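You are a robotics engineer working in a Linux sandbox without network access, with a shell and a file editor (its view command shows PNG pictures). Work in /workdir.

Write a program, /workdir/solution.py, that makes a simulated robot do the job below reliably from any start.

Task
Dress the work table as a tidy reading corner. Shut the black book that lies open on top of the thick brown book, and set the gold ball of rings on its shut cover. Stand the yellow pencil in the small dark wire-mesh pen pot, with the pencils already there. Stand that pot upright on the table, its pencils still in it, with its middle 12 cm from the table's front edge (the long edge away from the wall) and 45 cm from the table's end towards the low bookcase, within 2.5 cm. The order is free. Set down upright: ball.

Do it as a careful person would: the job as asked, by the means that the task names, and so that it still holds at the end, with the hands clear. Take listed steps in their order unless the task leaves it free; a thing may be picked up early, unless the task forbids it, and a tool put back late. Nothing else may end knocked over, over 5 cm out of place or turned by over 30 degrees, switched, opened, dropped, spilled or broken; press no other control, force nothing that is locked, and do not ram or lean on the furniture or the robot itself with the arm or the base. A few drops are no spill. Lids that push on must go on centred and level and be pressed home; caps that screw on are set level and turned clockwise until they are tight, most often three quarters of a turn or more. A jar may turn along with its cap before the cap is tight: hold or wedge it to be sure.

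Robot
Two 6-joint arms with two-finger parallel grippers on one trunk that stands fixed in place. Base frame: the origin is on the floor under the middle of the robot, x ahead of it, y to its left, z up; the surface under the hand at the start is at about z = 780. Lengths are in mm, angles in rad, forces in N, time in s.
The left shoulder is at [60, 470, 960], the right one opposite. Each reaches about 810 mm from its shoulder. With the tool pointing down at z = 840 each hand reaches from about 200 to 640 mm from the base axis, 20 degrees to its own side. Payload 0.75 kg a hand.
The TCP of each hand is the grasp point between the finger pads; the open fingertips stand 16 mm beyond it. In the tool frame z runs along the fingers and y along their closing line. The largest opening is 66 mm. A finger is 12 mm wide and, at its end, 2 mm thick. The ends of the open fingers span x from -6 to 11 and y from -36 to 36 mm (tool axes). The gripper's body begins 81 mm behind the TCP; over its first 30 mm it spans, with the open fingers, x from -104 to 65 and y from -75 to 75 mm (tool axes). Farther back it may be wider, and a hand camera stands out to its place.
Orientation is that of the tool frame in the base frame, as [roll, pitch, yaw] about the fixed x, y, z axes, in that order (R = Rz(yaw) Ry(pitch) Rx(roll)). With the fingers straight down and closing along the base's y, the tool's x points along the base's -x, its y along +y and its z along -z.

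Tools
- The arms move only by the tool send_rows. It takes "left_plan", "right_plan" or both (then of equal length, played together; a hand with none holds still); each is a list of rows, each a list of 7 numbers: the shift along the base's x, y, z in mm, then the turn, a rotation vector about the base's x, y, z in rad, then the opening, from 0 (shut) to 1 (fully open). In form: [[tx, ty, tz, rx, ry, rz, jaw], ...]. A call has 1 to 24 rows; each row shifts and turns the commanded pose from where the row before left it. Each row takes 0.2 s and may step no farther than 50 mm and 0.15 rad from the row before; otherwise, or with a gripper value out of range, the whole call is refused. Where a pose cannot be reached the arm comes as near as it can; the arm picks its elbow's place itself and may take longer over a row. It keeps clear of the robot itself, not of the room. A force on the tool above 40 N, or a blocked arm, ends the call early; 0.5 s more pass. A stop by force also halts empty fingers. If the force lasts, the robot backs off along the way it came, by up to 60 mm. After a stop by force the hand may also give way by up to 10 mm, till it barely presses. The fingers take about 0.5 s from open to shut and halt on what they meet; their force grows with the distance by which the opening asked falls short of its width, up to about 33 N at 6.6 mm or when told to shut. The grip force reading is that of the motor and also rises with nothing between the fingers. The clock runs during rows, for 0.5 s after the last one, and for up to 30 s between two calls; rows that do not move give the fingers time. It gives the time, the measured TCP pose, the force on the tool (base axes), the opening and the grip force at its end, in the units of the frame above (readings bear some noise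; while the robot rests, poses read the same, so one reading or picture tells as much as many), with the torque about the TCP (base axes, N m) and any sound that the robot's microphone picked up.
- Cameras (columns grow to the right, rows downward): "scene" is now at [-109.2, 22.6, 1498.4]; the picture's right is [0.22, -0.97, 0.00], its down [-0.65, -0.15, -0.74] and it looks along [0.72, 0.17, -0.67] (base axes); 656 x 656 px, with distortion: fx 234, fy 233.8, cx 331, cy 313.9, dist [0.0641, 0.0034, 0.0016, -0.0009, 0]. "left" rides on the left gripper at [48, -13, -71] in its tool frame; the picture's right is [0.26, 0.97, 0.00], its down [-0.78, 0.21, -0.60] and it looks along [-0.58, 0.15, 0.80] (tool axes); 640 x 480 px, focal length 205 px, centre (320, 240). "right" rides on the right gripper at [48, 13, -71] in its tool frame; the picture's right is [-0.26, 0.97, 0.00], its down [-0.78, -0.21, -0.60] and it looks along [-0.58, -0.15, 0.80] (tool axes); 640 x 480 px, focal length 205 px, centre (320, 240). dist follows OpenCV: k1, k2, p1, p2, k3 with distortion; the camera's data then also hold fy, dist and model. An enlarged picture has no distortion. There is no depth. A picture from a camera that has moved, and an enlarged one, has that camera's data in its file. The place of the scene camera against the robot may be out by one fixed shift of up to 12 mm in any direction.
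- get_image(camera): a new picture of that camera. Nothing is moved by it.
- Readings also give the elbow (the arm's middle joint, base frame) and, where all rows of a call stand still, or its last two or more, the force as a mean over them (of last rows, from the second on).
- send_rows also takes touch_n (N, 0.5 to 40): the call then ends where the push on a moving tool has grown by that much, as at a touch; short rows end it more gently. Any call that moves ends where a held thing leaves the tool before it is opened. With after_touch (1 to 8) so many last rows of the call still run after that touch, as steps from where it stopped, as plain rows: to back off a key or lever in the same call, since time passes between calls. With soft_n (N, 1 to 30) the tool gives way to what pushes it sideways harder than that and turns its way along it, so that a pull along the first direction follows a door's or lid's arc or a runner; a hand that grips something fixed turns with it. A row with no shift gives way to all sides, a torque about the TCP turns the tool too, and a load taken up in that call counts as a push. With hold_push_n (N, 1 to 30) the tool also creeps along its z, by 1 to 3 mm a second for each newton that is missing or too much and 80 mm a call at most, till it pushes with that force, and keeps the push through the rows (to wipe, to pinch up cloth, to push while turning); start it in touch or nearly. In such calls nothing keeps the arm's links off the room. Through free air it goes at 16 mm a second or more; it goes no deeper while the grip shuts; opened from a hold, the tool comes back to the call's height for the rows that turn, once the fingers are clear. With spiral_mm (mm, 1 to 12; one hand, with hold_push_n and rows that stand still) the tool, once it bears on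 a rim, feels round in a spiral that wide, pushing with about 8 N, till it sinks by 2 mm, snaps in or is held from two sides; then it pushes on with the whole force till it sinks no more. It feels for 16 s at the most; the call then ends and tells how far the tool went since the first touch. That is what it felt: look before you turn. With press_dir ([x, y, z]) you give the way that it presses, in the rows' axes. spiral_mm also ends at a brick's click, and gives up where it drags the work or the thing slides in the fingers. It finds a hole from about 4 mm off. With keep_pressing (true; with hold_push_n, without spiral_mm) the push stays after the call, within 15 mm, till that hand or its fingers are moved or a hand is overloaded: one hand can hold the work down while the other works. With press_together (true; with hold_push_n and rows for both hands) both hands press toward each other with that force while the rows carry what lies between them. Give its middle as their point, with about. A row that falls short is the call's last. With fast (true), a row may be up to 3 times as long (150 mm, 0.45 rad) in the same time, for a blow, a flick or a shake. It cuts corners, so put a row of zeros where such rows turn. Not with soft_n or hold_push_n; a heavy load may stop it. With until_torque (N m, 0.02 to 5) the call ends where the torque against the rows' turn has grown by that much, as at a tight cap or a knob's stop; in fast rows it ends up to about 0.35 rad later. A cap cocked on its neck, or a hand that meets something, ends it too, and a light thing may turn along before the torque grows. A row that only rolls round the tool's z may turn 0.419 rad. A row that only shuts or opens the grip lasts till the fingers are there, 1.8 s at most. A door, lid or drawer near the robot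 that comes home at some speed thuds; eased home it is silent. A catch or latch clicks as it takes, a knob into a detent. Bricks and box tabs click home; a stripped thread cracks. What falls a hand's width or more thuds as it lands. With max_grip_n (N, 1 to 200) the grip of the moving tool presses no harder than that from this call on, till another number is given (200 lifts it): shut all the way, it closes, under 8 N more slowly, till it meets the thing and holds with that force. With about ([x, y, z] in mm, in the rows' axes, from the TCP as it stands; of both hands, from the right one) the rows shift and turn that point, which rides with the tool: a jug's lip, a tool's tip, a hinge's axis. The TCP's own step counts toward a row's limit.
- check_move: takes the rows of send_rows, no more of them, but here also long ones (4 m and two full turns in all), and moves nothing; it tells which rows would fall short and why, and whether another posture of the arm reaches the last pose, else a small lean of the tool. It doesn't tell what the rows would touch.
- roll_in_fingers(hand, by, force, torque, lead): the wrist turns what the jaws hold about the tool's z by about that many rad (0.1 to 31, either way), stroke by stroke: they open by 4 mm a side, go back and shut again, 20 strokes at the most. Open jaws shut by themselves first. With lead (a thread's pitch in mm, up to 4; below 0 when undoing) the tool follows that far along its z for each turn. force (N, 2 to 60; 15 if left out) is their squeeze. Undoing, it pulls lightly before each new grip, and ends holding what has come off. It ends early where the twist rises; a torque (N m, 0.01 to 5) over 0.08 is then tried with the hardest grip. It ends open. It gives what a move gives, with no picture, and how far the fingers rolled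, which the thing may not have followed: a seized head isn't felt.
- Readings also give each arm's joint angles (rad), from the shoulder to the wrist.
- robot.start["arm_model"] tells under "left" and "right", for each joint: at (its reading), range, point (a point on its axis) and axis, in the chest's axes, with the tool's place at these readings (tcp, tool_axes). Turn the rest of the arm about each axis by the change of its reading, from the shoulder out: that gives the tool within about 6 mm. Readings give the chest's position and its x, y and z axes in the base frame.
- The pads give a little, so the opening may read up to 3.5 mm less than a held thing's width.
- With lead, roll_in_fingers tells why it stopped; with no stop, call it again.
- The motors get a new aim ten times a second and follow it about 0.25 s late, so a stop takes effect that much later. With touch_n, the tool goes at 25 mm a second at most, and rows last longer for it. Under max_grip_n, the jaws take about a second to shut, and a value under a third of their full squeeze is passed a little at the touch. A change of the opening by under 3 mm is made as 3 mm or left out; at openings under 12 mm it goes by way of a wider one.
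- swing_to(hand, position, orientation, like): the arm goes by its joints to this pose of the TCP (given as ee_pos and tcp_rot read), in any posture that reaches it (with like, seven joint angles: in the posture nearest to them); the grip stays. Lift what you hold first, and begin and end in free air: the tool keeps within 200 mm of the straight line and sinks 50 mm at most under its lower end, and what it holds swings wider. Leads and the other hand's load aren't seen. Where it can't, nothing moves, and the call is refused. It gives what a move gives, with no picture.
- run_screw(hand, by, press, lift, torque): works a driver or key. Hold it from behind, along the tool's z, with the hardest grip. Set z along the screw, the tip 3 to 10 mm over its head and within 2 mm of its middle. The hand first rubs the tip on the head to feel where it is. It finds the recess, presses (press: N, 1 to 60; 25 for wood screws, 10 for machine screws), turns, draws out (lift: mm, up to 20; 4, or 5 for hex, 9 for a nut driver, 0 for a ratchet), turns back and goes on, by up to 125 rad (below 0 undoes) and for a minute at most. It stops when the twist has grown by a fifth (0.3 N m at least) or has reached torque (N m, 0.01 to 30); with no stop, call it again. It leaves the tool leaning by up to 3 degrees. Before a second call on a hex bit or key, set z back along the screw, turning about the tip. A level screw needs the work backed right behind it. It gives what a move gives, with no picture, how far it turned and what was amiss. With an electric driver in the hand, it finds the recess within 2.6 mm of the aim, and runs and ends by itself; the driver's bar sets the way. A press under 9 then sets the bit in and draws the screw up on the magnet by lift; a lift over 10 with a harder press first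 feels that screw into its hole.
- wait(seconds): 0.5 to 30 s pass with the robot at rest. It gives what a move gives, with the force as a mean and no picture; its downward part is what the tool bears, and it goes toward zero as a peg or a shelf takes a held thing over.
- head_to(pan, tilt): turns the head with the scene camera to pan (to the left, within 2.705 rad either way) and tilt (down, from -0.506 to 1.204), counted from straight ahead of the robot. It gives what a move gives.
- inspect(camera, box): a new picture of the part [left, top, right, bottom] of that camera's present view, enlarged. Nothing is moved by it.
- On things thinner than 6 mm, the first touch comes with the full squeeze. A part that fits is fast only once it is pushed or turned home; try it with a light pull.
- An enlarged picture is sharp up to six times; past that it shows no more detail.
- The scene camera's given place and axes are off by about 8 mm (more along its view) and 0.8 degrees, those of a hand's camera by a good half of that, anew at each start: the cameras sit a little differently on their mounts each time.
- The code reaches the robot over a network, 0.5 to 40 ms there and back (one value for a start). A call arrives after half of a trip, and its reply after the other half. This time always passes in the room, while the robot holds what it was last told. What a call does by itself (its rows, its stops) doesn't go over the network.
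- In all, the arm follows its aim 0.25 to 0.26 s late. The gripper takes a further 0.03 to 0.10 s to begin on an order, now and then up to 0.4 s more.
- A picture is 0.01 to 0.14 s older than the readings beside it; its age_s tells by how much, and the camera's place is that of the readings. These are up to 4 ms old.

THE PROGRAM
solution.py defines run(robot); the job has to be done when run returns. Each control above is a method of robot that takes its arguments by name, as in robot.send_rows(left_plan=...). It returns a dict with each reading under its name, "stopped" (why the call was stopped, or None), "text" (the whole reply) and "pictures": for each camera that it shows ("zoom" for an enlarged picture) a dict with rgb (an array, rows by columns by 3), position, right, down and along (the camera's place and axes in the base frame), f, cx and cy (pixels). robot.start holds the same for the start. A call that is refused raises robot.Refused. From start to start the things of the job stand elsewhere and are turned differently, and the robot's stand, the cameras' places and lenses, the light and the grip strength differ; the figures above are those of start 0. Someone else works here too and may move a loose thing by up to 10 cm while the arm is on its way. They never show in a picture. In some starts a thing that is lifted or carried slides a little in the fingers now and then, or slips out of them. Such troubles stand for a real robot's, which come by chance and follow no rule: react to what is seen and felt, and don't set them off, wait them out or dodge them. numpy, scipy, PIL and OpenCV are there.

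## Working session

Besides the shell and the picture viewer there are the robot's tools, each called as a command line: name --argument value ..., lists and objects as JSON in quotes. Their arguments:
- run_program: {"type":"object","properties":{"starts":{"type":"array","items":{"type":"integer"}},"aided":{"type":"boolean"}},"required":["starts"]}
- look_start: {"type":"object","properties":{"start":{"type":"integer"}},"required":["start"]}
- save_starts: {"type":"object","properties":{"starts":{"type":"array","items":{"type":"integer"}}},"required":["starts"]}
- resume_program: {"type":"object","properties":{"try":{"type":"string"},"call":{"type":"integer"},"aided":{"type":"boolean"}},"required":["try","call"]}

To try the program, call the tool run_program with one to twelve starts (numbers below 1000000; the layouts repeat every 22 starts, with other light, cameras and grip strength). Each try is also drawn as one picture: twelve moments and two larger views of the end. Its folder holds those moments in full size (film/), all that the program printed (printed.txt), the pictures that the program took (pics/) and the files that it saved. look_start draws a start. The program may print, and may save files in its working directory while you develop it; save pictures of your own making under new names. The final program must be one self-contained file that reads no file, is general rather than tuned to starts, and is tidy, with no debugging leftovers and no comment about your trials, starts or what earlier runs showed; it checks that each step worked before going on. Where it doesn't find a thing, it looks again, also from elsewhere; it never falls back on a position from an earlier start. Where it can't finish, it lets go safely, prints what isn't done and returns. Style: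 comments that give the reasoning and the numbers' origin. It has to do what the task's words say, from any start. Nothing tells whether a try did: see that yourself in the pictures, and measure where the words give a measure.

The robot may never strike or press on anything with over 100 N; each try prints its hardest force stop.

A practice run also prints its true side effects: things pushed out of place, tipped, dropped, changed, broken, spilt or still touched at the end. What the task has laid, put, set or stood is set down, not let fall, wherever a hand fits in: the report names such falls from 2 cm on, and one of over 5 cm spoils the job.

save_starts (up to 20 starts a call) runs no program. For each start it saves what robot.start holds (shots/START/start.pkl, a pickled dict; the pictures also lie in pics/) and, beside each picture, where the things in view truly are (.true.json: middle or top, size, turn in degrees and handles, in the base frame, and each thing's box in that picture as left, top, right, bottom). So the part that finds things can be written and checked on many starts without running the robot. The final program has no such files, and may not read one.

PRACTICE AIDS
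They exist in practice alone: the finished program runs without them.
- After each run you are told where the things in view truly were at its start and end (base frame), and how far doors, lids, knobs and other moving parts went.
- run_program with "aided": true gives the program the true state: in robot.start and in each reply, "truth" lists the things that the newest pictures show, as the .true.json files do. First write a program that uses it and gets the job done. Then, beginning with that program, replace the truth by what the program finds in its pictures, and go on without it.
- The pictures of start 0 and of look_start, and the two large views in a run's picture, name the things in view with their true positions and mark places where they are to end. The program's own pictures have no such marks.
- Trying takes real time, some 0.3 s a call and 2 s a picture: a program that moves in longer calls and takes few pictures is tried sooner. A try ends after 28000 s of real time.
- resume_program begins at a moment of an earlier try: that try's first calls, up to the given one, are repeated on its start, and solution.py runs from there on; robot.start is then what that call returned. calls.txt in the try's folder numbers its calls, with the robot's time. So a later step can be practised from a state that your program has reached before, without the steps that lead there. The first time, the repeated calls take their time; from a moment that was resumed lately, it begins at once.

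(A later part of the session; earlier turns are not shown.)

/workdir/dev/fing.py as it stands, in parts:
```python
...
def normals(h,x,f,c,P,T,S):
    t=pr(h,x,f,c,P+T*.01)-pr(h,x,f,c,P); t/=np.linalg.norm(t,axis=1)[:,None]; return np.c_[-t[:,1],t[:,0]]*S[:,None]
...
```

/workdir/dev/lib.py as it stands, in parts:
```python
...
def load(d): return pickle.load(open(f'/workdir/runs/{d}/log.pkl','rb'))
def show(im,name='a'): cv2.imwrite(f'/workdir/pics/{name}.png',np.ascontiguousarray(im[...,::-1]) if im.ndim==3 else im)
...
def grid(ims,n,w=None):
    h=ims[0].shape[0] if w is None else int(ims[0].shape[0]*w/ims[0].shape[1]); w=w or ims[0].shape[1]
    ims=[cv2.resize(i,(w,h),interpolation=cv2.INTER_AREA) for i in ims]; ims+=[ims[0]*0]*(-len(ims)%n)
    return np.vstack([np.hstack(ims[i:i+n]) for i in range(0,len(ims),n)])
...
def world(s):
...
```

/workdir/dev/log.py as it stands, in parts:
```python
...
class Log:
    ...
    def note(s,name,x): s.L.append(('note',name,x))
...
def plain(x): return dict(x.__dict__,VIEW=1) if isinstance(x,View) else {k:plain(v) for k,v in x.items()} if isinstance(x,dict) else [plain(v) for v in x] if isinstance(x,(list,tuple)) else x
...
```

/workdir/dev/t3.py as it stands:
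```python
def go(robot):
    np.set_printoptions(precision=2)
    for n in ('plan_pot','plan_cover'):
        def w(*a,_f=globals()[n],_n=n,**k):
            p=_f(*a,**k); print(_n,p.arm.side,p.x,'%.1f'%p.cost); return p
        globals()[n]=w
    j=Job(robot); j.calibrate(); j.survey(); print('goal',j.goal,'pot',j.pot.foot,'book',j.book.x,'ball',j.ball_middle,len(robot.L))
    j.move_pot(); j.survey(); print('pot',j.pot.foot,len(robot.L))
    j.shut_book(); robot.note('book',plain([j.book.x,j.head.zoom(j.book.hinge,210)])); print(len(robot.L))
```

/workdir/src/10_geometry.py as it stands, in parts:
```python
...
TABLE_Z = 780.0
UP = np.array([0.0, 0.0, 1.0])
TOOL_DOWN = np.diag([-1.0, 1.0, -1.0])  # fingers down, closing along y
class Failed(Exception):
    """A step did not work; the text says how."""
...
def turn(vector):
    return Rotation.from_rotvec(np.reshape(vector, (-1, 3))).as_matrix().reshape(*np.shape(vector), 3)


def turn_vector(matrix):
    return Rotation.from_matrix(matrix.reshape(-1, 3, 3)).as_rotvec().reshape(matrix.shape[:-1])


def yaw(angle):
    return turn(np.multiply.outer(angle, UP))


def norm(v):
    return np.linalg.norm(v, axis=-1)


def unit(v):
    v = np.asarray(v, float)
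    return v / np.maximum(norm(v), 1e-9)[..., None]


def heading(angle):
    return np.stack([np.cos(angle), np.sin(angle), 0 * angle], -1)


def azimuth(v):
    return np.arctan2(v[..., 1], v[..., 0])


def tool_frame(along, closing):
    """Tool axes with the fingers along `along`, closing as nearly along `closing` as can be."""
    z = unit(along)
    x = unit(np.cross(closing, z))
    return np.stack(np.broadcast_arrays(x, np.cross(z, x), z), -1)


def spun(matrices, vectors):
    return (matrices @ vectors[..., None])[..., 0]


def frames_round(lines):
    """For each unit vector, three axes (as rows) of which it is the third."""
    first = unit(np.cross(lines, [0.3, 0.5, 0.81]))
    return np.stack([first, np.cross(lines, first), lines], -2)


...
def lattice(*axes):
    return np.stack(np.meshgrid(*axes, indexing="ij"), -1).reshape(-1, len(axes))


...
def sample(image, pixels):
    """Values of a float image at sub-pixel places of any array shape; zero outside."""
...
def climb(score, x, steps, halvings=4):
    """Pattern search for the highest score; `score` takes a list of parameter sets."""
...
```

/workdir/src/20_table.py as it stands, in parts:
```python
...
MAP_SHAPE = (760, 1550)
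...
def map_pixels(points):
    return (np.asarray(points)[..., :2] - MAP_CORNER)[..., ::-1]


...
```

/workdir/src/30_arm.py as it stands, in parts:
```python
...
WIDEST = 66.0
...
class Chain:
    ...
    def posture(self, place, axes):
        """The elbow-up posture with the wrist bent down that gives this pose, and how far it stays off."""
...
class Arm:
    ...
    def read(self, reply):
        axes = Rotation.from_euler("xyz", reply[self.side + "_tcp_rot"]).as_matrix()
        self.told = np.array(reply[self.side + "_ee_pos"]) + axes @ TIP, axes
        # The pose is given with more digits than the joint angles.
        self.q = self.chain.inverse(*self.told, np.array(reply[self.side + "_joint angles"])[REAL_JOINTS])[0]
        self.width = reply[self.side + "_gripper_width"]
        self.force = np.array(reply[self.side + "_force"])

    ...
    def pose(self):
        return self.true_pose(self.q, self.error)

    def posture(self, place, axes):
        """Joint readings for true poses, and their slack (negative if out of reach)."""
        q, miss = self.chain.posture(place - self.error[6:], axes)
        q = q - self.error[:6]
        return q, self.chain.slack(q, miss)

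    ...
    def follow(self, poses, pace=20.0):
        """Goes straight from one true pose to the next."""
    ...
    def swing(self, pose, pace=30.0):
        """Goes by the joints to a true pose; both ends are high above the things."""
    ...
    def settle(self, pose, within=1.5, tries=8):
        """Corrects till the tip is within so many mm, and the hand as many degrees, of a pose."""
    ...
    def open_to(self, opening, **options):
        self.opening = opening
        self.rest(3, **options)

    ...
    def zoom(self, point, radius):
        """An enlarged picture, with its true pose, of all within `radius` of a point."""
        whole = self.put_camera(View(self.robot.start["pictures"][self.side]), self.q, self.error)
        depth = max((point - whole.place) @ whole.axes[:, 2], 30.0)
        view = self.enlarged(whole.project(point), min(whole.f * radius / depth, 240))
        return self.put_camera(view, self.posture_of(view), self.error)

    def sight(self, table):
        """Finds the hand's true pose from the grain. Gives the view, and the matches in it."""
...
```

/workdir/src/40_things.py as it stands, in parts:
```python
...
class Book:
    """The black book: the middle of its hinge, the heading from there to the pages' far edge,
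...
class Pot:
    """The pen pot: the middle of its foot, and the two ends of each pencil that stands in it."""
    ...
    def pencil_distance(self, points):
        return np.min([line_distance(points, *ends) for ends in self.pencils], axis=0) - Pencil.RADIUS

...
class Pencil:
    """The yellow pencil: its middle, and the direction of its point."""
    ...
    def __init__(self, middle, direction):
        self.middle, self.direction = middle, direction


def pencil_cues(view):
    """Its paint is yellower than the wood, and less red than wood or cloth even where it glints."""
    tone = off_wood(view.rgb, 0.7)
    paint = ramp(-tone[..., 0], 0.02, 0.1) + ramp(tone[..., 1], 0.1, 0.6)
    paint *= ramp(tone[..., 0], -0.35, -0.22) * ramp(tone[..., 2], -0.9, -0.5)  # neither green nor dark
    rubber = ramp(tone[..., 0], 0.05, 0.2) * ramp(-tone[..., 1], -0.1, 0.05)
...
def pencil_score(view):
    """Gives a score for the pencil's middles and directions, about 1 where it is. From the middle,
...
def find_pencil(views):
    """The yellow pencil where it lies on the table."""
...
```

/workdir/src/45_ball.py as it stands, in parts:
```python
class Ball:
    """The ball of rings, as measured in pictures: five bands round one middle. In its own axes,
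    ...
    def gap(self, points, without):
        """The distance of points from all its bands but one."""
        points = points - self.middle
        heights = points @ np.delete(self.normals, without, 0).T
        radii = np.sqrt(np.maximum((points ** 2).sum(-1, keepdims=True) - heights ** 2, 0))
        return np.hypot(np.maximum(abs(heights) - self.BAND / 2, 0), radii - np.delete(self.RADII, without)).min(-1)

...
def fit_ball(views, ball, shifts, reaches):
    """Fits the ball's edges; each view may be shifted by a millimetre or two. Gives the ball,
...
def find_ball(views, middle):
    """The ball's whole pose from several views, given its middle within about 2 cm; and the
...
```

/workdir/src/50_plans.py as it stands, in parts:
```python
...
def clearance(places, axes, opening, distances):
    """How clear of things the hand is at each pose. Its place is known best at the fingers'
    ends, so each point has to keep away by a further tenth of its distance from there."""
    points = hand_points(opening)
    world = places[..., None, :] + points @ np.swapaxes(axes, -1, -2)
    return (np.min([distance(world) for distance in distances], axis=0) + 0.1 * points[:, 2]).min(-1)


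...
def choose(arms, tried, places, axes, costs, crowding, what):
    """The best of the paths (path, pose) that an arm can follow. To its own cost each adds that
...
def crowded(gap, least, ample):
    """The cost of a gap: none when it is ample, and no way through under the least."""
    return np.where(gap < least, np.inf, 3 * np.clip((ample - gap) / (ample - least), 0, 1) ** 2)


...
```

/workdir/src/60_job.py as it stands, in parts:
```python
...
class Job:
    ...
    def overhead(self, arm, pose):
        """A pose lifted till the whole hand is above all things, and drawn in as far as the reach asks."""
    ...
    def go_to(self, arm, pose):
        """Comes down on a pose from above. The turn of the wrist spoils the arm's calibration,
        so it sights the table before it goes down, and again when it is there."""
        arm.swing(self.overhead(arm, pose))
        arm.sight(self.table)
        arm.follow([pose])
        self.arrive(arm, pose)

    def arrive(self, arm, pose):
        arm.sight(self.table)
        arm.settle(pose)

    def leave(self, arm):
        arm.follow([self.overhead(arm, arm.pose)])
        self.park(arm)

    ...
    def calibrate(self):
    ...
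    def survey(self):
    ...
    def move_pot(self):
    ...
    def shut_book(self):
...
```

View /workdir/runs/011_start0/film.png

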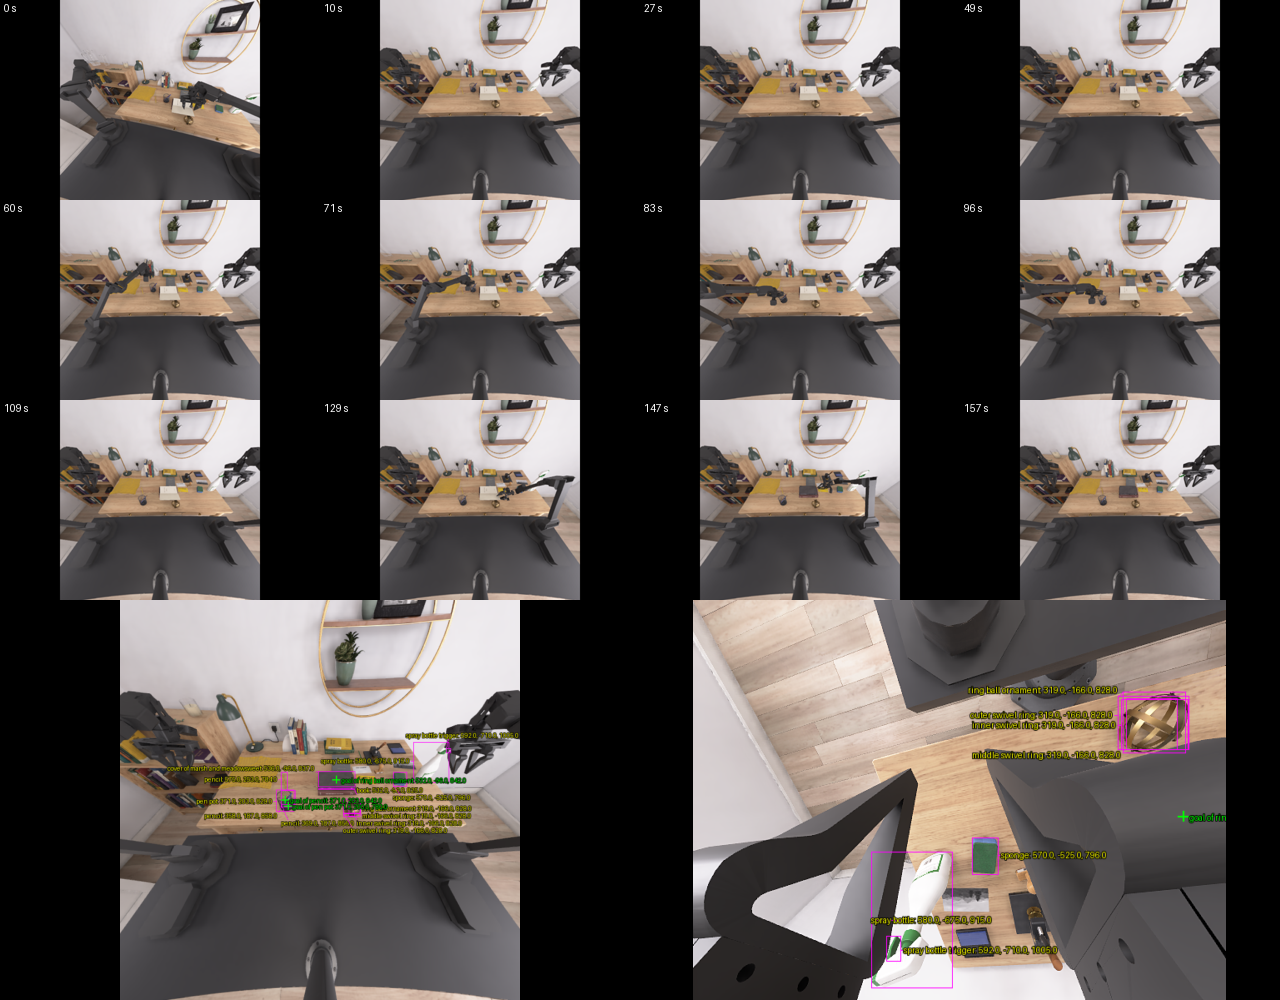

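```bash
cd /workdir && cat > dev/q.py <<'E'
exec(open('/workdir/dev/lib.py').read())
L=load('011_start0')
ims=[]
for i,(n,k,r) in enumerate(L):
    if n in('get_image','inspect') and i>48: ims.append(cv2.resize(list(r['pictures'].values())[0]['rgb'],(400,300),interpolation=cv2.INTER_AREA))
print(len(ims)); show(grid(ims[:20],4))
E
python dev/q.py
```

```text
14
```

View /workdir/pics/a.png

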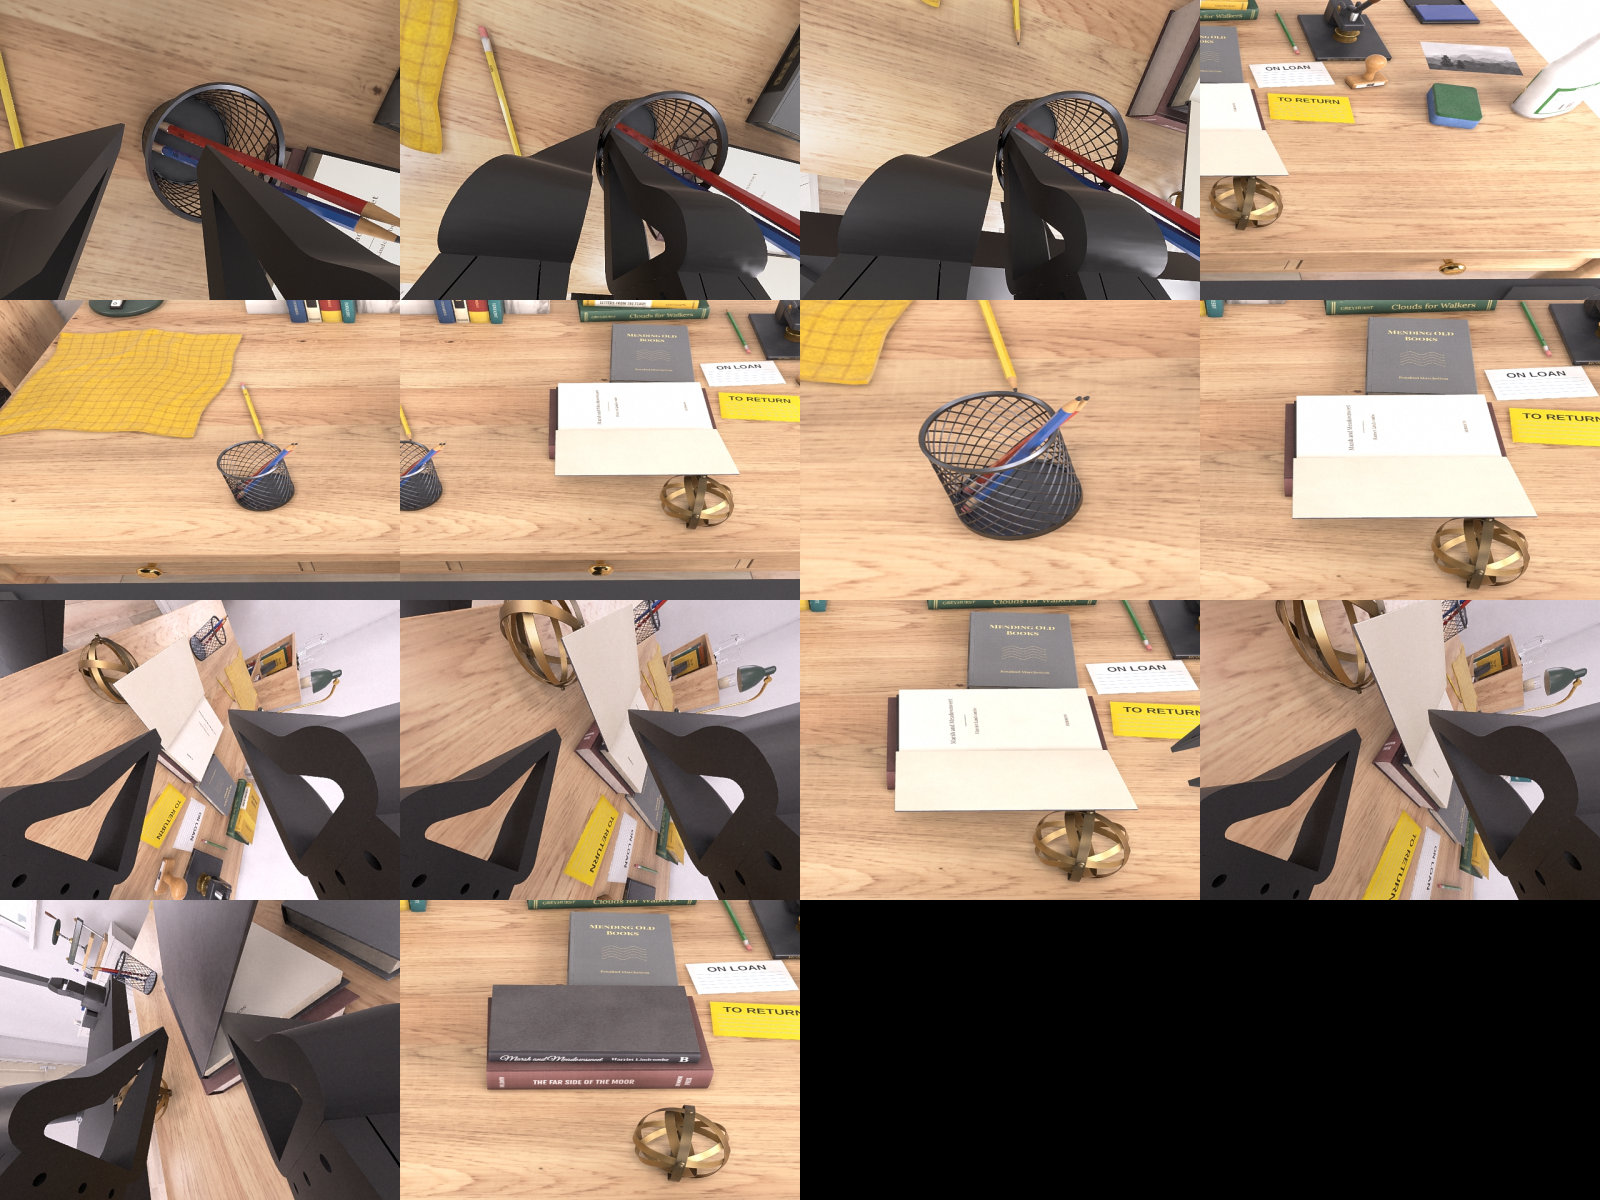

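```bash
cd /workdir && cat >> src/50_plans.py <<'E'


PENCIL_OPENING = 24.0


def plan_pencil(arms, pencil, table, things):
    """The pencil is taken near the end that is to be its top, by a hand that leans towards that
    end: standing it up then leaves the hand sloping down, with its camera on top. The poses:
    above the hold and at it; x begins with the way (-1 or 1) of the end that is to go down."""
    tried = lattice([-1, 1], [108, 118, 128, 138], np.arange(0.35, 0.86, 0.1), np.linspace(-0.3, 0.3, 5))
    way, length, lean, roll = tried.T[:, :, None]
    down = way * pencil.direction
    aside = np.cross(UP, down)
    axes = turn(roll * down) @ tool_frame(down * np.sin(lean) - UP * np.cos(lean), aside)
    grip = pencil.middle - down * (length - Pencil.HALF)
    # The fingers' lower corners rest on the table, so that the pads reach under the pencil's middle.
    places = grip * [1, 1, 0] + UP * (TABLE_Z + 5 * np.sin(lean) + 4 * abs(roll)) + 2 * down
    places, axes = places[:, None] + np.outer([60, 0], UP), np.stack([axes] * 2, 1)
    # Only bare wood may be under the fingers, or they would take the cloth along.
    under = lattice([-10, 0, 10], [-17, -12, 12, 17])
    bare = sample(table.wood, map_pixels(grip[:, None] + under[:, :1] * down[:, None] + under[:, 1:] * aside[:, None]))
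    costs = 6 * (1 - bare.mean(1)) + (0.5 * (way > 0) + abs(length - 128) / 20 + 3 * abs(lean - 0.55) + 4 * abs(roll))[:, 0]

    def crowding(k):
        return crowded(clearance(places[k], axes[k], PENCIL_OPENING, things).min(1), 0, 20)

    return choose(arms, tried, places, axes, costs, crowding, "the pencil")


def plan_standing(arm, pencil, pot, things):
    """How the arm stands the pencil that it holds, lower end first, on the freest spot of the
    pot's floor. The poses: with that end over the rim, just over the floor, and the hand drawn back."""
    spots = pot.foot + lattice(np.arange(-30, 31, 2), np.arange(-30, 31, 2), [0])
    shadows = Pot(pot.foot, pot.pencils * [1, 1, 0] + TABLE_Z * UP)
    spot = spots[np.minimum(Pot.RADIUS - 2 - norm(spots - pot.foot), shadows.pencil_distance(spots)).argmax()]
    place, held = arm.pose
    tried = lattice(np.arange(-np.pi, np.pi, np.pi / 12), [4, 10, 16])
    spin = yaw(tried[:, 0]) @ shortest_turn(pencil.direction, -UP)
    places = spot + np.outer(Pot.FLOOR + tried[:, 1], UP) + spin @ (place - pencil.middle - Pencil.HALF * pencil.direction)
    axes = np.stack([spin @ held] * 3, 1)
    places = np.stack([places + (Pot.HEIGHT + 15) * UP, places, places - 50 * axes[:, 0, :, 2]], 1)
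    # Side on to the head, the pencil shows how it has slid in the fingers.
    costs = tried[:, 1] / 6 + 1.5 * (1 - abs(axes[:, 0, 0, 1])) + norm(turn_vector(spin)) / 4

    def crowding(k):
        return crowded(clearance(places[k], axes[k], PENCIL_OPENING, things + [pot.distance]).min(1), 0, 15)

    return choose([arm], tried, places, axes, costs, crowding, "the pot's mouth")


BALL_OPENING, BALL_DEPTH = 20.0, 6.0


def ball_holds(ball):
    """Pinches across the band of one of the two fixed rings, in the ball's axes: their numbers,
    places, axes and costs. The other rings leave the fingers room only away from the pins."""
    tried = lattice([0, 1], np.arange(0, 2 * np.pi, np.pi / 24), np.linspace(-0.8, 0.8, 9), [-1, 1])
    own = Ball(np.zeros(3), np.eye(3), ball.swivels)
    which, lean = tried[:, 0].astype(int), tried[:, 2:3]
    frames = frames_round(own.normals[which])
    out, normal = spun(np.swapaxes(frames, 1, 2), heading(tried[:, 1])), frames[:, 2]
    axes = tool_frame(np.cross(normal, out) * np.sin(lean) - out * np.cos(lean), tried[:, 3:] * normal)
    places = out * Ball.RADII[which, None] + BALL_DEPTH * axes[:, :, 2]
    back, across, thick, side = lattice([0, 3, 6, 10, 15, 22], [-1, 0, 1], [-1, 0, 1], [-1, 1]).T
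    # The fingers, open and on the band.
    fingers = np.column_stack([across * (5 + 0.18 * back), side * np.where(
        thick < 0, Ball.BAND / 2, BALL_OPENING / 2 + thick * (1.4 + 0.38 * back)), -back])
    points = places[:, None] + fingers @ np.swapaxes(axes, 1, 2)
    gaps = np.where(which, own.gap(points, 1).min(1), own.gap(points, 0).min(1))
    # Held at its own top, the ball hangs upright without twisting the pinch.
    costs = crowded(gaps, 0.5, 6) + 3 * np.arccos(np.clip(out @ Ball.UPRIGHT, -1, 1)) + 1.5 * abs(lean[:, 0])
    keep = np.isfinite(costs)
    return tried[keep], places[keep], axes[keep], costs[keep]


def plan_ball(arms, ball, spot, things):
    """A hold from which the hand can stand the ball upright on a spot.
    The poses: before the hold, at it, and with the ball on the spot."""
    holds, own_places, own_axes, costs = ball_holds(ball)
    places, axes = ball.middle + own_places @ ball.axes.T, ball.axes @ own_axes
    places, axes = np.stack([places - 35 * axes[:, :, 2], places], 1), np.stack([axes] * 2, 1)
    costs = costs + crowded(clearance(places, axes, BALL_OPENING, things + [above_table]).min(1), 0, 15)
    tried = lattice(np.flatnonzero(np.isfinite(costs)), np.linspace(-1.2, 1.2, 7))
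    k = tried[:, 0].astype(int)
    spin = yaw(tried[:, 1]) @ shortest_turn(ball.up, UP)
    places = np.concatenate([places[k], (spot + Ball.STANDS * UP + spun(spin, places[k, 1] - ball.middle))[:, None]], 1)
    axes = np.concatenate([axes[k], (spin @ axes[k, 1])[:, None]], 1)

    def crowding(k):
        return crowded(clearance(places[k, 2], axes[k, 2], BALL_OPENING, things + [above_table]), 0, 15)

    return choose(arms, np.column_stack([holds[k], tried[:, 1]]), places, axes, costs[k] + abs(tried[:, 1]), crowding,
                  "the ball")
E
python - <<'E'
p='/workdir/src/10_geometry.py'; s=open(p).read()
s=s.replace('''def spun(''','''def shortest_turn(a, b):
    """The rotation that takes one unit vector to another."""
    return turn(unit(np.cross(a, b)) * np.arccos(np.clip(a @ b, -1, 1)))


def spun(''')
open(p,'w').write(s)
p='/workdir/src/40_things.py'; s=open(p).read()
s=s.replace('''        self.middle, self.direction = middle, direction

''','''        self.middle, self.direction = middle, direction

    def moved(self, old, new):
        """Where it is after the hand that holds it has gone from one pose to another."""
        spin = new[1] @ old[1].T
        return Pencil(new[0] + spin @ (self.middle - old[0]), spin @ self.direction)

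''',1)
s+='''

def refit_pencil(views, pencil, pivot, axis, ranges):
    """Seeks the pencil within ranges of a slide along itself, a slide across and a turn about an
    axis through a pivot, whichever way it points. Gives it and its mean score."""
    scores = [pencil_score(view) for view in views]
    across = np.cross(axis, pencil.direction)

    def placed(x):
        spin = turn(x[..., 2:] * axis)
        slid = pencil.middle - pivot + x[..., :1] * pencil.direction + x[..., 1:2] * across
        return pivot + spun(spin, slid), spin @ pencil.direction

    def score(x):
        middles, directions = placed(x)
        value = np.max([np.mean([part(middles, way * directions) for part in scores], 0) for way in (-1, 1)], 0)
        return value - 0.03 * ((x / ranges) ** 2).sum(1)

    steps = np.array([4, 2.5, 0.03])
    tried = lattice(*[np.arange(-(size // step), size // step + 1) * step for size, step in zip(ranges, steps)])
    x, value = climb(score, tried[score(tried).argmax()], steps / 2, 2)
    return Pencil(*placed(x)), value


def pencil_in_pot(view, pot):
    """The best score for a yellow pencil that stands on the pot's floor and passes its rim."""
    spots = lattice(*[np.arange(-33, 34, 6.0)] * 2, [0])
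    spots = spots[norm(spots) < 36]
    low, high = spots[lattice(*[np.arange(len(spots))] * 2).T]
    ups = unit(high - low + (Pot.HEIGHT - 6) * UP)
    middles, score = pot.foot + low + 6 * UP + Pencil.HALF * ups, pencil_score(view)
    return max(score(middles, way * ups).max() for way in (-1, 1))
'''
open(p,'w').write(s)
E
cat >> src/60_job.py <<'E'

    def held_pencil(self, arm, pencil):
        """Where the pencil is in the fingers: it can slide and turn between the pads."""
        arm.sight(self.table)
        views = [arm.zoom(pencil.middle, 110), self.head.zoom(pencil.middle, 130)]
        found, score = refit_pencil(views, pencil, arm.pose[0], arm.pose[1][:, 1], [30, 8, 0.5])
        print("held", (found.middle + 86 * found.direction - pencil.middle - 86 * pencil.direction), score, arm.width)
        if score < 0.12 or arm.width < 2.5:
            raise Failed("the pencil is not in the fingers")
        return found

    def stand_pencil(self):
        pencil = find_pencil(self.sweep)
        pencil = find_pencil([self.head.zoom(pencil.middle, 120)])
        things = [self.book.distance, self.ball_distance]
        nearest = min(self.arms, key=lambda arm: norm(arm.chain.shoulder - self.pot.foot))
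        plan = plan_pencil([nearest], pencil, self.table, things + [self.pot.distance])
        arm, (above, hold) = plan.arm, plan.poses
        arm.open_to(PENCIL_OPENING)
        self.go_to(arm, above)
        found, score = refit_pencil([arm.zoom(pencil.middle, 110)], pencil, hold[0], UP, [4, 10, 0.1])
        shift = found.middle + found.direction * ((hold[0] - found.middle) @ found.direction) - hold[0]
        print("pencil", pencil.middle, score, shift)
        if score < 0.2:
            raise Failed("the pencil is no longer where it was")
        hold = hold[0] + shift * [1, 1, 0], hold[1]
        arm.follow([(hold[0] + 8 * UP, hold[1])], 10)
        arm.settle((hold[0] + 8 * UP, hold[1]))
        arm.follow([(hold[0] - 1.5 * UP, hold[1])], 3)
        arm.settle((hold[0] - 1.5 * UP, hold[1]), 2.5, 3)
        print("down", arm.pose[0] - hold[0])
        arm.open_to(0)
        held = arm.pose
        pencil = Pencil(found.middle, plan.x[0] * found.direction)
        arm.follow([above], 8)
        if arm.width < 2.5:
            raise Failed("the fingers missed the pencil")
        over = plan_standing(arm, pencil.moved(held, arm.pose), self.pot, things).poses[0]
        arm.follow([self.overhead(arm, arm.pose)])
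        arm.swing((over[0] + 45 * UP, over[1]), 20)
        arm.sight(self.table)
        pencil = self.held_pencil(arm, pencil.moved(held, arm.pose))
        held = arm.pose
        over, inside, back = plan_standing(arm, pencil, self.pot, things).poses
        arm.follow([over], 10)
        self.arrive(arm, over)
        arm.follow([inside], 6)
        arm.settle(inside, 2, 4)
        arm.open_to(PENCIL_OPENING)
        arm.follow([back], 8)
        self.leave(arm)

    def look_at_ball(self, middle):
        """The ball's pose, from the head and the nearer hand; more views are added till it is sure."""
        arm = min(self.arms, key=lambda arm: norm(arm.chain.shoulder - middle))
        views, bearing = [self.head.zoom(middle, 70)], azimuth(middle - arm.chain.shoulder)
        arm.open_to(WIDEST)
        for swerve in (-0.6, 0.6, 0.0):
            place = middle * [1, 1, 0] + 975 * UP - 20 * heading(bearing + swerve)
            arm.swing((place, yaw(bearing + swerve) @ TOOL_DOWN))
            arm.sight(self.table)
            views.append(arm.zoom(middle, 68))
            ball, share = find_ball(views, middle)
            print("ball", ball.middle, np.degrees(ball.tilt), share)
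            if share > 0.68:
                return ball, arm
        raise Failed("the ball's rings can't be made out")

    def refit_ball(self, arm, ball):
        """The ball as the hand sees it from near by; the head's view adds the depth."""
        views = [arm.zoom(ball.middle, 62), self.head.zoom(ball.middle, 70)]
        found, shifts, share = fit_ball(views, ball, np.zeros((2, 3)), (4, 2.5, 1.5, 1.0))
        print("refit", found.middle - ball.middle, shifts.ravel(), np.degrees(turn_vector(found.axes @ ball.axes.T)), share)
        return Ball(found.middle + shifts[0], found.axes, found.swivels)

    def set_ball(self):
        ball, looked = self.look_at_ball(self.ball_middle)
        spot = self.book.middle
        plan = plan_ball([looked], ball, spot, [self.book.distance, self.pot.distance])
        arm, (before, hold, down) = plan.arm, plan.poses
        arm.open_to(BALL_OPENING)
        self.go_to(arm, before)
        found = self.refit_ball(arm, ball)
        spin = found.axes @ ball.axes.T
        hold, ball = (found.middle + spin @ (hold[0] - ball.middle), spin @ hold[1]), found
        near = hold[0] - 11 * hold[1][:, :, ][:, 2], hold[1]
        arm.follow([near], 8)
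        arm.settle(near, 1.2)
        arm.follow([hold], 3)
        arm.settle(hold, 1.2, 4)
        print("at hold", (arm.pose[0] - hold[0]) @ hold[1])
        arm.open_to(0)
        held = arm.pose
        print("ball width", arm.width)
        rise_by = Book.TOP + 49 + 15 - ball.middle[2]
        arm.follow([(hold[0] + rise_by * UP, hold[1])], 8)
        arm.follow([(down[0] + 15 * UP, down[1])], 10)
        for height in (10, 4):
            arm.sight(self.table)
            ball, held = self.refit_ball(arm, ball.moved(held, arm.pose)), arm.pose
            spin = shortest_turn(ball.up, UP)
            down = spot + Ball.STANDS * UP + spin @ (held[0] - ball.middle), spin @ held[1]
            arm.follow([(down[0] + height * UP, down[1])], 4)
            arm.settle((down[0] + height * UP, down[1]), 1.0)
        arm.follow([(down[0] - UP, down[1])], 2)
        arm.settle((down[0] - UP, down[1]), 1.5, 3)
        print("down", arm.pose[0] - down[0], np.degrees(ball.moved(held, arm.pose).tilt))
        arm.open_to(14)
        arm.open_to(BALL_OPENING)
        place, axes = arm.pose
        arm.follow([(place - 12 * axes[:, 2], axes)], 3)
        arm.follow([(place - 45 * axes[:, 2], axes)], 10)
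        self.leave(arm)
E
cat > dev/spy.py <<'E'
np.set_printoptions(precision=2)
for _n in ('plan_pot','plan_cover','plan_pencil','plan_standing','plan_ball'):
    def _w(*a,_f=globals()[_n],_n=_n,**k):
        p=_f(*a,**k); print(_n,p.arm.side,p.x,'%.1f'%p.cost); return p
    globals()[_n]=_w
E
cat dev/spy.py - > dev/t3.py <<'E'
def go(robot):
    j=Job(robot); j.calibrate(); j.survey(); print('goal',j.goal,'pot',j.pot.foot,'book',j.book.x,'ball',j.ball_middle,len(robot.L))
    j.move_pot(); j.survey(); print('pot',j.pot.foot,len(robot.L))
    j.shut_book(); robot.note('book',plain([j.book.x,j.head.zoom(j.book.hinge,210)])); print(len(robot.L))
    j.book=Book([*j.book.x[:3],0]); j.survey()
    print('in pot',pencil_in_pot(j.head.zoom(j.pot.foot+70*UP,120),j.pot))
    try: j.stand_pencil()
    except Failed as e: print('FAILED',e); j.arms[0].open_to(30); j.leave(j.arms[0])
    j.survey(); print('in pot',pencil_in_pot(j.head.zoom(j.pot.foot+70*UP,120),j.pot),len(robot.L))
    j.set_ball(); j.head.zoom(j.book.middle,150)
E
./mk t3; cat > dev/q.py <<'E'
exec(open('/workdir/dev/lib.py').read())
np.set_printoptions(precision=2)
class T: wood=np.ones(MAP_SHAPE,np.float32)
for s in range(22):
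    arms,book,pot,pencil,ball,goal=world(s); pot=Pot(goal,pot.pencils+goal-pot.foot); book=Book([*book.x[:3],0]); t0=time.time()
    try:
        p=plan_pencil(arms[:1],pencil,T,[book.distance,pot.distance]); a=p.arm
        a.q=a.posture(*p.poses[1])[0]
        p2=plan_standing(a,Pencil(pencil.middle,p.x[0]*pencil.direction),pot,[book.distance])
        print(s,p.x,'%.1f'%p.cost,p.poses[1][1][:,0],p2.x,'%.1f'%p2.cost,p2.poses[1][1][:,2],p2.poses[1][1][2,0].round(2),'%.1fs'%(time.time()-t0))
    except Failed as e: print(s,e)
B={s:Ball(*b) for s,(V,b) in pickle.load(open('dev/balls.pkl','rb')).items()}
for s,b in B.items():
    arms,book,pot,pencil,ball,goal=world(s); pot=Pot(goal,pot.pencils+goal-pot.foot); book=Book([*book.x[:3],0]); t0=time.time()
    try:
        p=plan_ball(arms,b,book.middle,[book.distance,pot.distance]); print(s,round(np.degrees(b.tilt)),p.arm.side,p.x,'%.1f'%p.cost,p.poses[1][1][:,2],p.poses[2][1][:,2],p.poses[2][0]-book.middle,'%.1fs'%(time.time()-t0))
    except Failed as e: print(s,e)
E
python dev/q.py
```

```text
ok 1741 lines
0 [ -1.   128.     0.45   0.  ] 0.4 [-0.85 -0.31 -0.43] [1.05 4.  ] 1.1 [-0.16 -0.89 -0.43] 0.9 0.1s
1 [  1.   128.     0.55   0.  ] 0.6 [-0.    0.85 -0.52] [-3.14  4.  ] 1.5 [-0.   -0.85 -0.52] 0.85 0.1s
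2 [  1.   128.     0.35   0.  ] 1.1 [-0.69  0.64 -0.34] [2.09 4.  ] 1.3 [-0.21 -0.92 -0.34] 0.94 0.1s
3 [  1.   128.     0.55   0.  ] 0.8 [-0.74 -0.43 -0.52] [1.05 4.  ] 1.1 [ 0.   -0.85 -0.52] 0.85 0.1s
4 [ -1.   128.     0.35   0.  ] 1.1 [-0.78 -0.53 -0.34] [0.79 4.  ] 1.1 [-0.18 -0.92 -0.34] 0.94 0.1s
5 [  1.   128.     0.55   0.  ] 0.7 [-0.49 -0.7  -0.52] [0.52 4.  ] 1.1 [-0.07 -0.85 -0.52] 0.85 0.1s
6 [  1.   128.     0.35   0.  ] 1.2 [-0.62  0.71 -0.34] [2.36 4.  ] 1.3 [-0.07 -0.94 -0.34] 0.94 0.1s
7 [ -1.   128.     0.45   0.  ] 0.6 [-0.9   0.05 -0.43] [1.57 4.  ] 1.2 [-0.05 -0.9  -0.43] 0.9 0.1s
8 [  1.   128.     0.55   0.  ] 0.7 [-0.85  0.04 -0.52] [1.57 4.  ] 1.2 [-0.04 -0.85 -0.52] 0.85 0.1s
9 [  1.   128.     0.35   0.  ] 1.1 [-0.76  0.55 -0.34] [2.09 4.  ] 1.3 [-0.1  -0.93 -0.34] 0.94 0.1s
10 [ -1.   128.     0.35   0.  ] 0.6 [-0.88 -0.32 -0.34] [1.05 4.  ] 1.1 [-0.16 -0.93 -0.34] 0.94 0.1s
11 [  1.   128.     0.55   0.  ] 0.7 [-0.    0.85 -0.52] [-3.14  4.  ] 1.5 [-0.   -0.85 -0.52] 0.85 0.1s
12 [  1.   128.     0.55   0.  ] 0.7 [-0.    0.85 -0.52] [-3.14  4.  ] 1.5 [-0.   -0.85 -0.52] 0.85 0.1s
13 [  1.   128.     0.35   0.  ] 1.2 [-0.79  0.51 -0.34] [2.09 4.  ] 1.3 [-0.05 -0.94 -0.34] 0.94 0.1s
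14 [  1.   128.     0.35   0.  ] 1.2 [-0.73  0.59 -0.34] [2.09 4.  ] 1.3 [-0.15 -0.93 -0.34] 0.94 0.1s
15 [ -1.   128.     0.55   0.  ] 0.4 [-0.85  0.   -0.52] [1.57 4.  ] 1.2 [ 0.   -0.85 -0.52] 0.85 0.1s
16 [ -1.   128.     0.55   0.15] 1.4 [ 0.35  0.78 -0.52] [-2.62  4.  ] 1.4 [ 0.04 -0.85 -0.52] 0.85 0.1s
17 [  1.   128.     0.55   0.  ] 0.5 [-0.32  0.79 -0.52] [2.62 4.  ] 1.4 [-0.12 -0.84 -0.52] 0.85 0.1s
18 [ -1.   128.     0.55   0.  ] 0.0 [-0.85 -0.1  -0.52] [1.31 4.  ] 1.2 [-0.12 -0.84 -0.52] 0.85 0.1s
19 [  1.   128.     0.55   0.  ] 0.5 [-0.79 -0.32 -0.52] [1.05 4.  ] 1.1 [-0.12 -0.84 -0.52] 0.85 0.0s
20 [  1.   128.     0.55   0.  ] 0.6 [-0.    0.85 -0.52] [-3.14  4.  ] 1.5 [-0.   -0.85 -0.52] 0.85 0.1s
21 [  1.   128.     0.55   0.  ] 0.5 [-0.    0.85 -0.52] [-3.14  4.  ] 1.5 [-0.   -0.85 -0.52] 0.85 0.1s
0 0 right [ 1.    4.71  0.   -1.    0.  ] 1.6 [ 0.07  0.48 -0.88] [ 0.08  0.48 -0.88] [ -3.18 -19.39  84.2 ] 0.2s
2 69 right [ 1.    3.27  0.2  -1.   -0.4 ] 4.2 [ 0.08  0.82 -0.56] [-0.19  0.92 -0.33] [  4.24 -34.49  70.05] 0.2s
3 0 right [ 1.    4.71 -0.2   1.   -0.8 ] 2.7 [-0.62  0.06 -0.78] [-0.39  0.49 -0.78] [ 14.7  -11.83  84.77] 0.2s
5 17 right [ 1.    4.71 -0.2   1.    0.  ] 2.0 [ 0.61  0.18 -0.77] [ 0.62 -0.06 -0.78] [-18.7   -2.5   84.77] 0.2s
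12 38 right [ 1.    4.71  0.    1.   -0.8 ] 2.3 [-0.49  0.51 -0.7 ] [-0.36  0.32 -0.88] [ 14.61 -13.14  84.2 ] 0.2s
16 0 right [ 1.    4.71  0.   -1.   -1.2 ] 2.7 [-0.47  0.06 -0.88] [-0.11  0.47 -0.88] [  4.67 -19.09  84.2 ] 0.2s
19 78 right [ 1.    4.84 -0.8   1.   -1.2 ] 4.2 [-0.41  0.75 -0.51] [ 0.07  0.98 -0.21] [  8.17 -19.95  85.46] 0.2s
```

```bash
cd /workdir && cat > dev/q.py <<'E'
exec(open('/workdir/dev/lib.py').read())
np.set_printoptions(precision=1)
own=Ball(np.zeros(3),np.eye(3),Ball.SPREAD)
for which in (0,1):
  n=own.normals[which]; top=unit(Ball.UPRIGHT-n*(n@Ball.UPRIGHT)); tg=np.cross(n,top)
  for op,dep in ((20,6),(18,5),(22,7)):
    row=[]
    for a in np.radians(np.arange(-90,91,7.5)):
        out=top*np.cos(a)+tg*np.sin(a); axes=tool_frame(-out,n); pl=out*(Ball.RADII[which]-dep)
        back, across, thick, side = lattice([0, 3, 6, 10, 15, 22], [-1, 0, 1], [-1, 0, 1], [-1, 1]).T
        f=np.column_stack([across * (5 + 0.18 * back), side * np.where(thick < 0, Ball.BAND / 2, op / 2 + thick * (1.4 + 0.38 * back)), -back])
        row.append(own.gap(pl+f@axes.T,which).min())
    print(which,op,dep,np.array(row))
print(np.arange(-90,91,7.5))
E
python dev/q.py
```

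```text
0 20 6 [0.2 0.3 0.4 0.3 0.2 0.6 0.9 0.2 0.1 0.1 0.2 0.1 0.2 0.5 0.3 0.4 0.3 0.2 0.  0.1 0.1 0.  0.  0.1 0.2]
0 18 5 [0.5 0.4 0.8 1.  1.3 1.6 2.  0.2 0.  0.1 0.1 0.  0.3 1.4 1.1 1.1 0.6 0.4 0.5 0.1 0.1 0.1 0.1 0.3 0.5]
0 22 7 [0.  0.  0.  0.  0.  0.  0.1 0.2 0.4 0.4 0.2 0.1 0.  0.  0.  0.  0.  0.  0.  0.2 0.  0.1 0.4 0.1 0. ]
1 20 6 [0.  0.1 4.2 5.2 0.8 0.1 0.3 0.1 0.2 0.1 0.  0.2 0.1 0.2 1.1 5.9 5.8 1.3 0.7 0.3 0.2 0.5 0.  0.1 0. ]
1 18 5 [0.1 0.1 4.7 6.1 1.5 0.3 0.  0.1 0.  0.2 0.1 0.  0.2 0.1 2.1 6.8 6.1 0.9 0.3 0.4 0.3 0.5 0.1 0.  0.1]
1 22 7 [0.  0.1 3.8 4.5 1.  0.5 0.1 0.2 0.3 0.  0.  0.4 0.  0.2 0.2 5.  5.4 0.6 0.3 0.4 0.3 0.3 0.  0.1 0. ]
[-90.  -82.5 -75.  -67.5 -60.  -52.5 -45.  -37.5 -30.  -22.5 -15.   -7.5   0.    7.5  15.   22.5  30.   37.5  45.   52.5  60.   67.5  75.   82.5  90. ]
```

run_program --starts '[0]'

```text
start 0: the program ran to its end; ended at 279 s after 200 calls; force stops 0; side effects: none; picture: runs/012_start0/film.png
truly, at the start (base frame, mm): pencil middle [575.0, 253.0, 784.0], turned -160.0 degrees; pen pot middle [580.0, 100.0, 829.0], turned -90.0 degrees; cover of marsh and meadowsweet middle [399.0, -102.0, 859.0], turned to 163.7 degrees (shut 0.0, open 185.0); ring ball ornament middle [319.0, -166.0, 828.0], turned -158.0 degrees; book middle [529.0, -101.0, 825.0], turned -90.0 degrees; work table top top [666.0, -50.0, 780.0], turned -90.0 degrees; middle swivel ring middle [319.0, -166.0, 828.0], turned to -0.0 degrees (shut 0.0, open 360.0); inner swivel ring middle [319.0, -166.0, 828.0], turned to -0.0 degrees (shut 0.0, open 360.0); outer swivel ring middle [319.0, -166.0, 828.0], turned to -0.0 degrees (shut 0.0, open 360.0); pages of marsh and meadowsweet middle [527.0, -101.0, 833.0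], turned to -0.0 degrees (shut 0.0, open 180.0); cover of the far side of the moor middle [524.0, -100.0, 819.0], turned to -0.0 degrees (shut 0.0, open 185.0); pencil middle [570.0, 84.0, 857.0], turned -91.0 degrees; pencil middle [583.0, 83.0, 856.0], turned -99.0 degrees
truly, at the end (base frame, mm): pencil middle [338.0, 220.0, 858.0], turned 95.0 degrees; pen pot middle [353.0, 206.0, 829.0], turned -78.0 degrees; cover of marsh and meadowsweet middle [535.0, -97.0, 837.0], turned to -0.0 degrees (shut 0.0, open 185.0); ring ball ornament middle [531.0, -102.0, 887.0], turned -156.0 degrees; book middle [531.0, -97.0, 825.0], turned -91.0 degrees; work table top top [666.0, -50.0, 780.0], turned -90.0 degrees; spray bottle trigger middle [592.0, -710.0, 1005.0], turned to -0.0 degrees (shut 0.0, open 20.0); pencil middle [349.0, 189.0, 856.0], turned -82.0 degrees; pencil middle [359.0, 190.0, 856.0], turned -86.0 degrees; spray bottle middle [580.0, -675.0, 915.0], turned 110.0 degrees; sponge middle [570.0, -525.0, 796.0]
truly, parts that move: cover of marsh and meadowsweet turns from 0 (shut) to 185 (open) degrees: 163.7 at the start, -0 to 163.7 on the way, -0 at the end; middle swivel ring turns from 0 (shut) to 360 (open) degrees: -0 at the start, -0 to -0 on the way, -0 at the end; inner swivel ring turns from 0 (shut) to 360 (open) degrees: -0 at the start, -0 to -0 on the way, -0 at the end; outer swivel ring turns from 0 (shut) to 360 (open) degrees: -0 at the start, -0 to -0 on the way, -0 at the end; pages of marsh and meadowsweet turns from 0 (shut) to 180 (open) degrees: -0 at the start, -0 to -0 on the way, -0 at the end; cover of the far side of the moor turns from 0 (shut) to 185 (open) degrees: -0 at the start, -0 to -0 on the way, -0 at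 the end; spray bottle trigger turns from 0 (shut) to 20 (open) degrees: -0 at the start, -0 to -0 on the way, -0 at the end; pages of the far side of the moor turns from 0 (shut) to 180 (open) degrees: -0 at the start, -0 to -0 on the way, -0 at the end
goal [373.69 201.54 780.  ] pot [580.56 104.81 780.  ] book [471.57 -95.3    0.01   2.88] ball [ 322.  -159.   828.5] 41
plan_pot left [ 1.57 -0.4  -1.    0.  ] 0.6
pot shift [ 0.56 -0.56  0.  ]
pot width 4.8
pot [353.88 210.38 780.  ] 85
plan_cover right [-1.   1.  80.   0.5  0.   0. ] 0.0
112
in pot 0.26651895
plan_pencil left [ -1.   128.     0.55   0.  ] 0.0
pencil [578.18 258.39 784.  ] 0.680461004447937 [-0.21  0.59  1.39]
down [-0.28  0.81  0.04]
plan_standing left [1.05 4.  ] 1.1
held [ 0.56  3.9  -2.29] 0.39948660680452985 5.4
plan_standing left [0. 4.] 0.7
in pot 0.620445 156
ball [ 323.58 -159.53  829.94] 0.4770962658877173 0.8271092669432918
plan_ball right [ 1.    4.71  0.   -1.    0.  ] 1.6
refit [ 0.55 -1.05  0.2 ] [ 0.93 -0.04 -0.48 -0.77  0.01  0.49] [ 0.05  0.03 -0.  ] 0.757703081232493
at hold [-0.33 -0.08 -0.2 ]
ball width 8.8
refit [-1.1  -2.72 -2.63] [-0.34  0.08  0.2   0.3  -0.15 -0.28] [-2.8   2.91  1.27] 0.7329624478442281
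refit [-0.44 -0.46  0.11] [-0.09  0.3  -0.21  0.07 -0.32  0.21] [-0.04  0.18 -0.06] 0.7237569060773481
down [ 0.46 -0.21 -0.58] 0.10330730607251168
```

```bash
cd /workdir && cat >> dev/lib.py <<'E'
def pics(d,a,b,n=5,w=320,name='a'):
    L=load(d); ims=[]
    for i,(c,k,r) in enumerate(L):
        if c in('get_image','inspect') and a<=i<b:
            im=cv2.resize(list(r['pictures'].values())[0]['rgb'],(w,w*3//4),interpolation=cv2.INTER_AREA); cv2.putText(im,str(i),(3,16),0,.6,(255,0,0),2); ims.append(im)
    show(grid(ims,n),name)
def calls(d,a,b):
    for i,(c,k,r) in enumerate(load(d)):
        if a<=i<b:
            if c=='send_rows':
                s='left' if 'left_plan' in k else 'right'; P=np.array(k[s+'_plan'])
                print(i,s[0],len(P),P[:,:3].sum(0),'->',np.array(r[s+'_ee_pos']),'F',np.array(r[s+'_force']).round(),'w',r[s+'_gripper_width'],r['stopped'] or '')
            elif c!='note': print(i,c,k.get('camera',''))
E
cat > dev/q.py <<'E'
exec(open('/workdir/dev/lib.py').read())
calls('012_start0',52,82); pics('012_start0',48,210,6,300)
E
python dev/q.py
```

```text
52 l 1 [ 6.2 -1.7 -4.6] -> [573.4 144.6 865.7] F [-20.  15.   0.] w 29.9 
53 l 3 [0. 0. 0.] -> [574.6 143.4 866.1] F [-23.  15.  -0.] w 4.8 
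54 l 7 [ 0.6 -0.6 33. ] -> [573.6 144.1 874.9] F [-7.  4. -9.] w 4.8 
55 l 2 [0. 0. 0.] -> [573.7 143.9 875.4] F [-5.  2. -8.] w 4.8 
56 get_image left
57 l 1 [ 0.6 -0.4  7.8] -> [574.4 144.7 877.9] F [ 7. -3. -6.] w 4.4 
58 l 1 [-0.4 -1.9  6.8] -> [573.9 141.2 885.4] F [ 2. -1. -8.] w 4.4 
59 l 2 [ -2.4   6.7 -19.1] -> [574.8 144.3 884.3] F [ 15. -11.   0.] w 4.4 
60 l 1 [-1.4 -0.7 -7.3] -> [573.1 145.4 881.7] F [12. -8.  3.] w 4.4 
61 l 1 [ 4.7 -4.4  5.4] -> [575.6 144.3 884.6] F [-17.  13.  -3.] w 4.4 
62 l 1 [-2.2 -0.8 -4.1] -> [575.7 141.7 886.9] F [-10.   8.  -3.] w 4.4 
63 l 2 [ -4.8   5.7 -12.3] -> [572.4 143.7 880.2] F [ 3. -2.  3.] w 4.4 
64 l 1 [ 4.8 -0.5  6.2] -> [573.8 144.5 880.1] F [-24.  16.  -3.] w 4.4 
65 l 23 [-207.4   96.1   15.4] -> [369.7 242.1 894.3] F [ 12. -10.  -2.] w 4.4 
66 l 2 [0. 0. 0.] -> [369.4 242.3 894.2] F [ 11. -10.  -2.] w 4.1 
67 get_image left
68 l 2 [ -5.3   3.4 -21.7] -> [365.2 243.8 884.6] F [ 2. -3.  6.] w 4.1 
69 l 1 [ 1.8  0.2 -1. ] -> [365.3 245.1 881.9] F [-2.  0.  4.] w 4.1 
70 l 6 [ -0.5   0.1 -18.7] -> [368.6 244.6 868.6] F [ 1. -0. 12.] w 4.1 
71 l 1 [-2.7  0.3 -4.6] -> [369.5 244.8 867.7] F [ 6. -3. 15.] w 4.4 
72 l 1 [-4.2  0.6 -5.2] -> [369.5 245.  867. ] F [12. -5. 19.] w 4.4 
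73 l 1 [-4.   0.4 -4.4] -> [368.1 245.8 866.2] F [ 6.  6. 19.] w 4.4 
74 l 1 [-2.1 -1.1 -3.2] -> [367.7 245.2 866.2] F [ 5.  3. 26.] w 4.4 
75 l 3 [0. 0. 0.] -> [355.4 243.  848.2] F [ 3. -1.  4.] w 30.3 
76 l 11 [12.3 -2.  92.4] -> [362.  246.2 923.4] F [ -1.   1. -11.] w 30.3 
77 l 4 [-1.3 -1.1 65. ] -> [365.  243.1 988.5] F [-1.  2. -9.] w 30.3 
78 l 24 [ -6.4 162.3  60.1] -> [ 358.7  402.6 1052.1] F [ -0.  -1. -10.] w 30.3 
79 l 20 [-66.   87.1  65.5] -> [ 295.7  490.4 1121.8] F [ -1.  -1. -10.] w 30.3 
80 inspect scene
81 inspect scene
```

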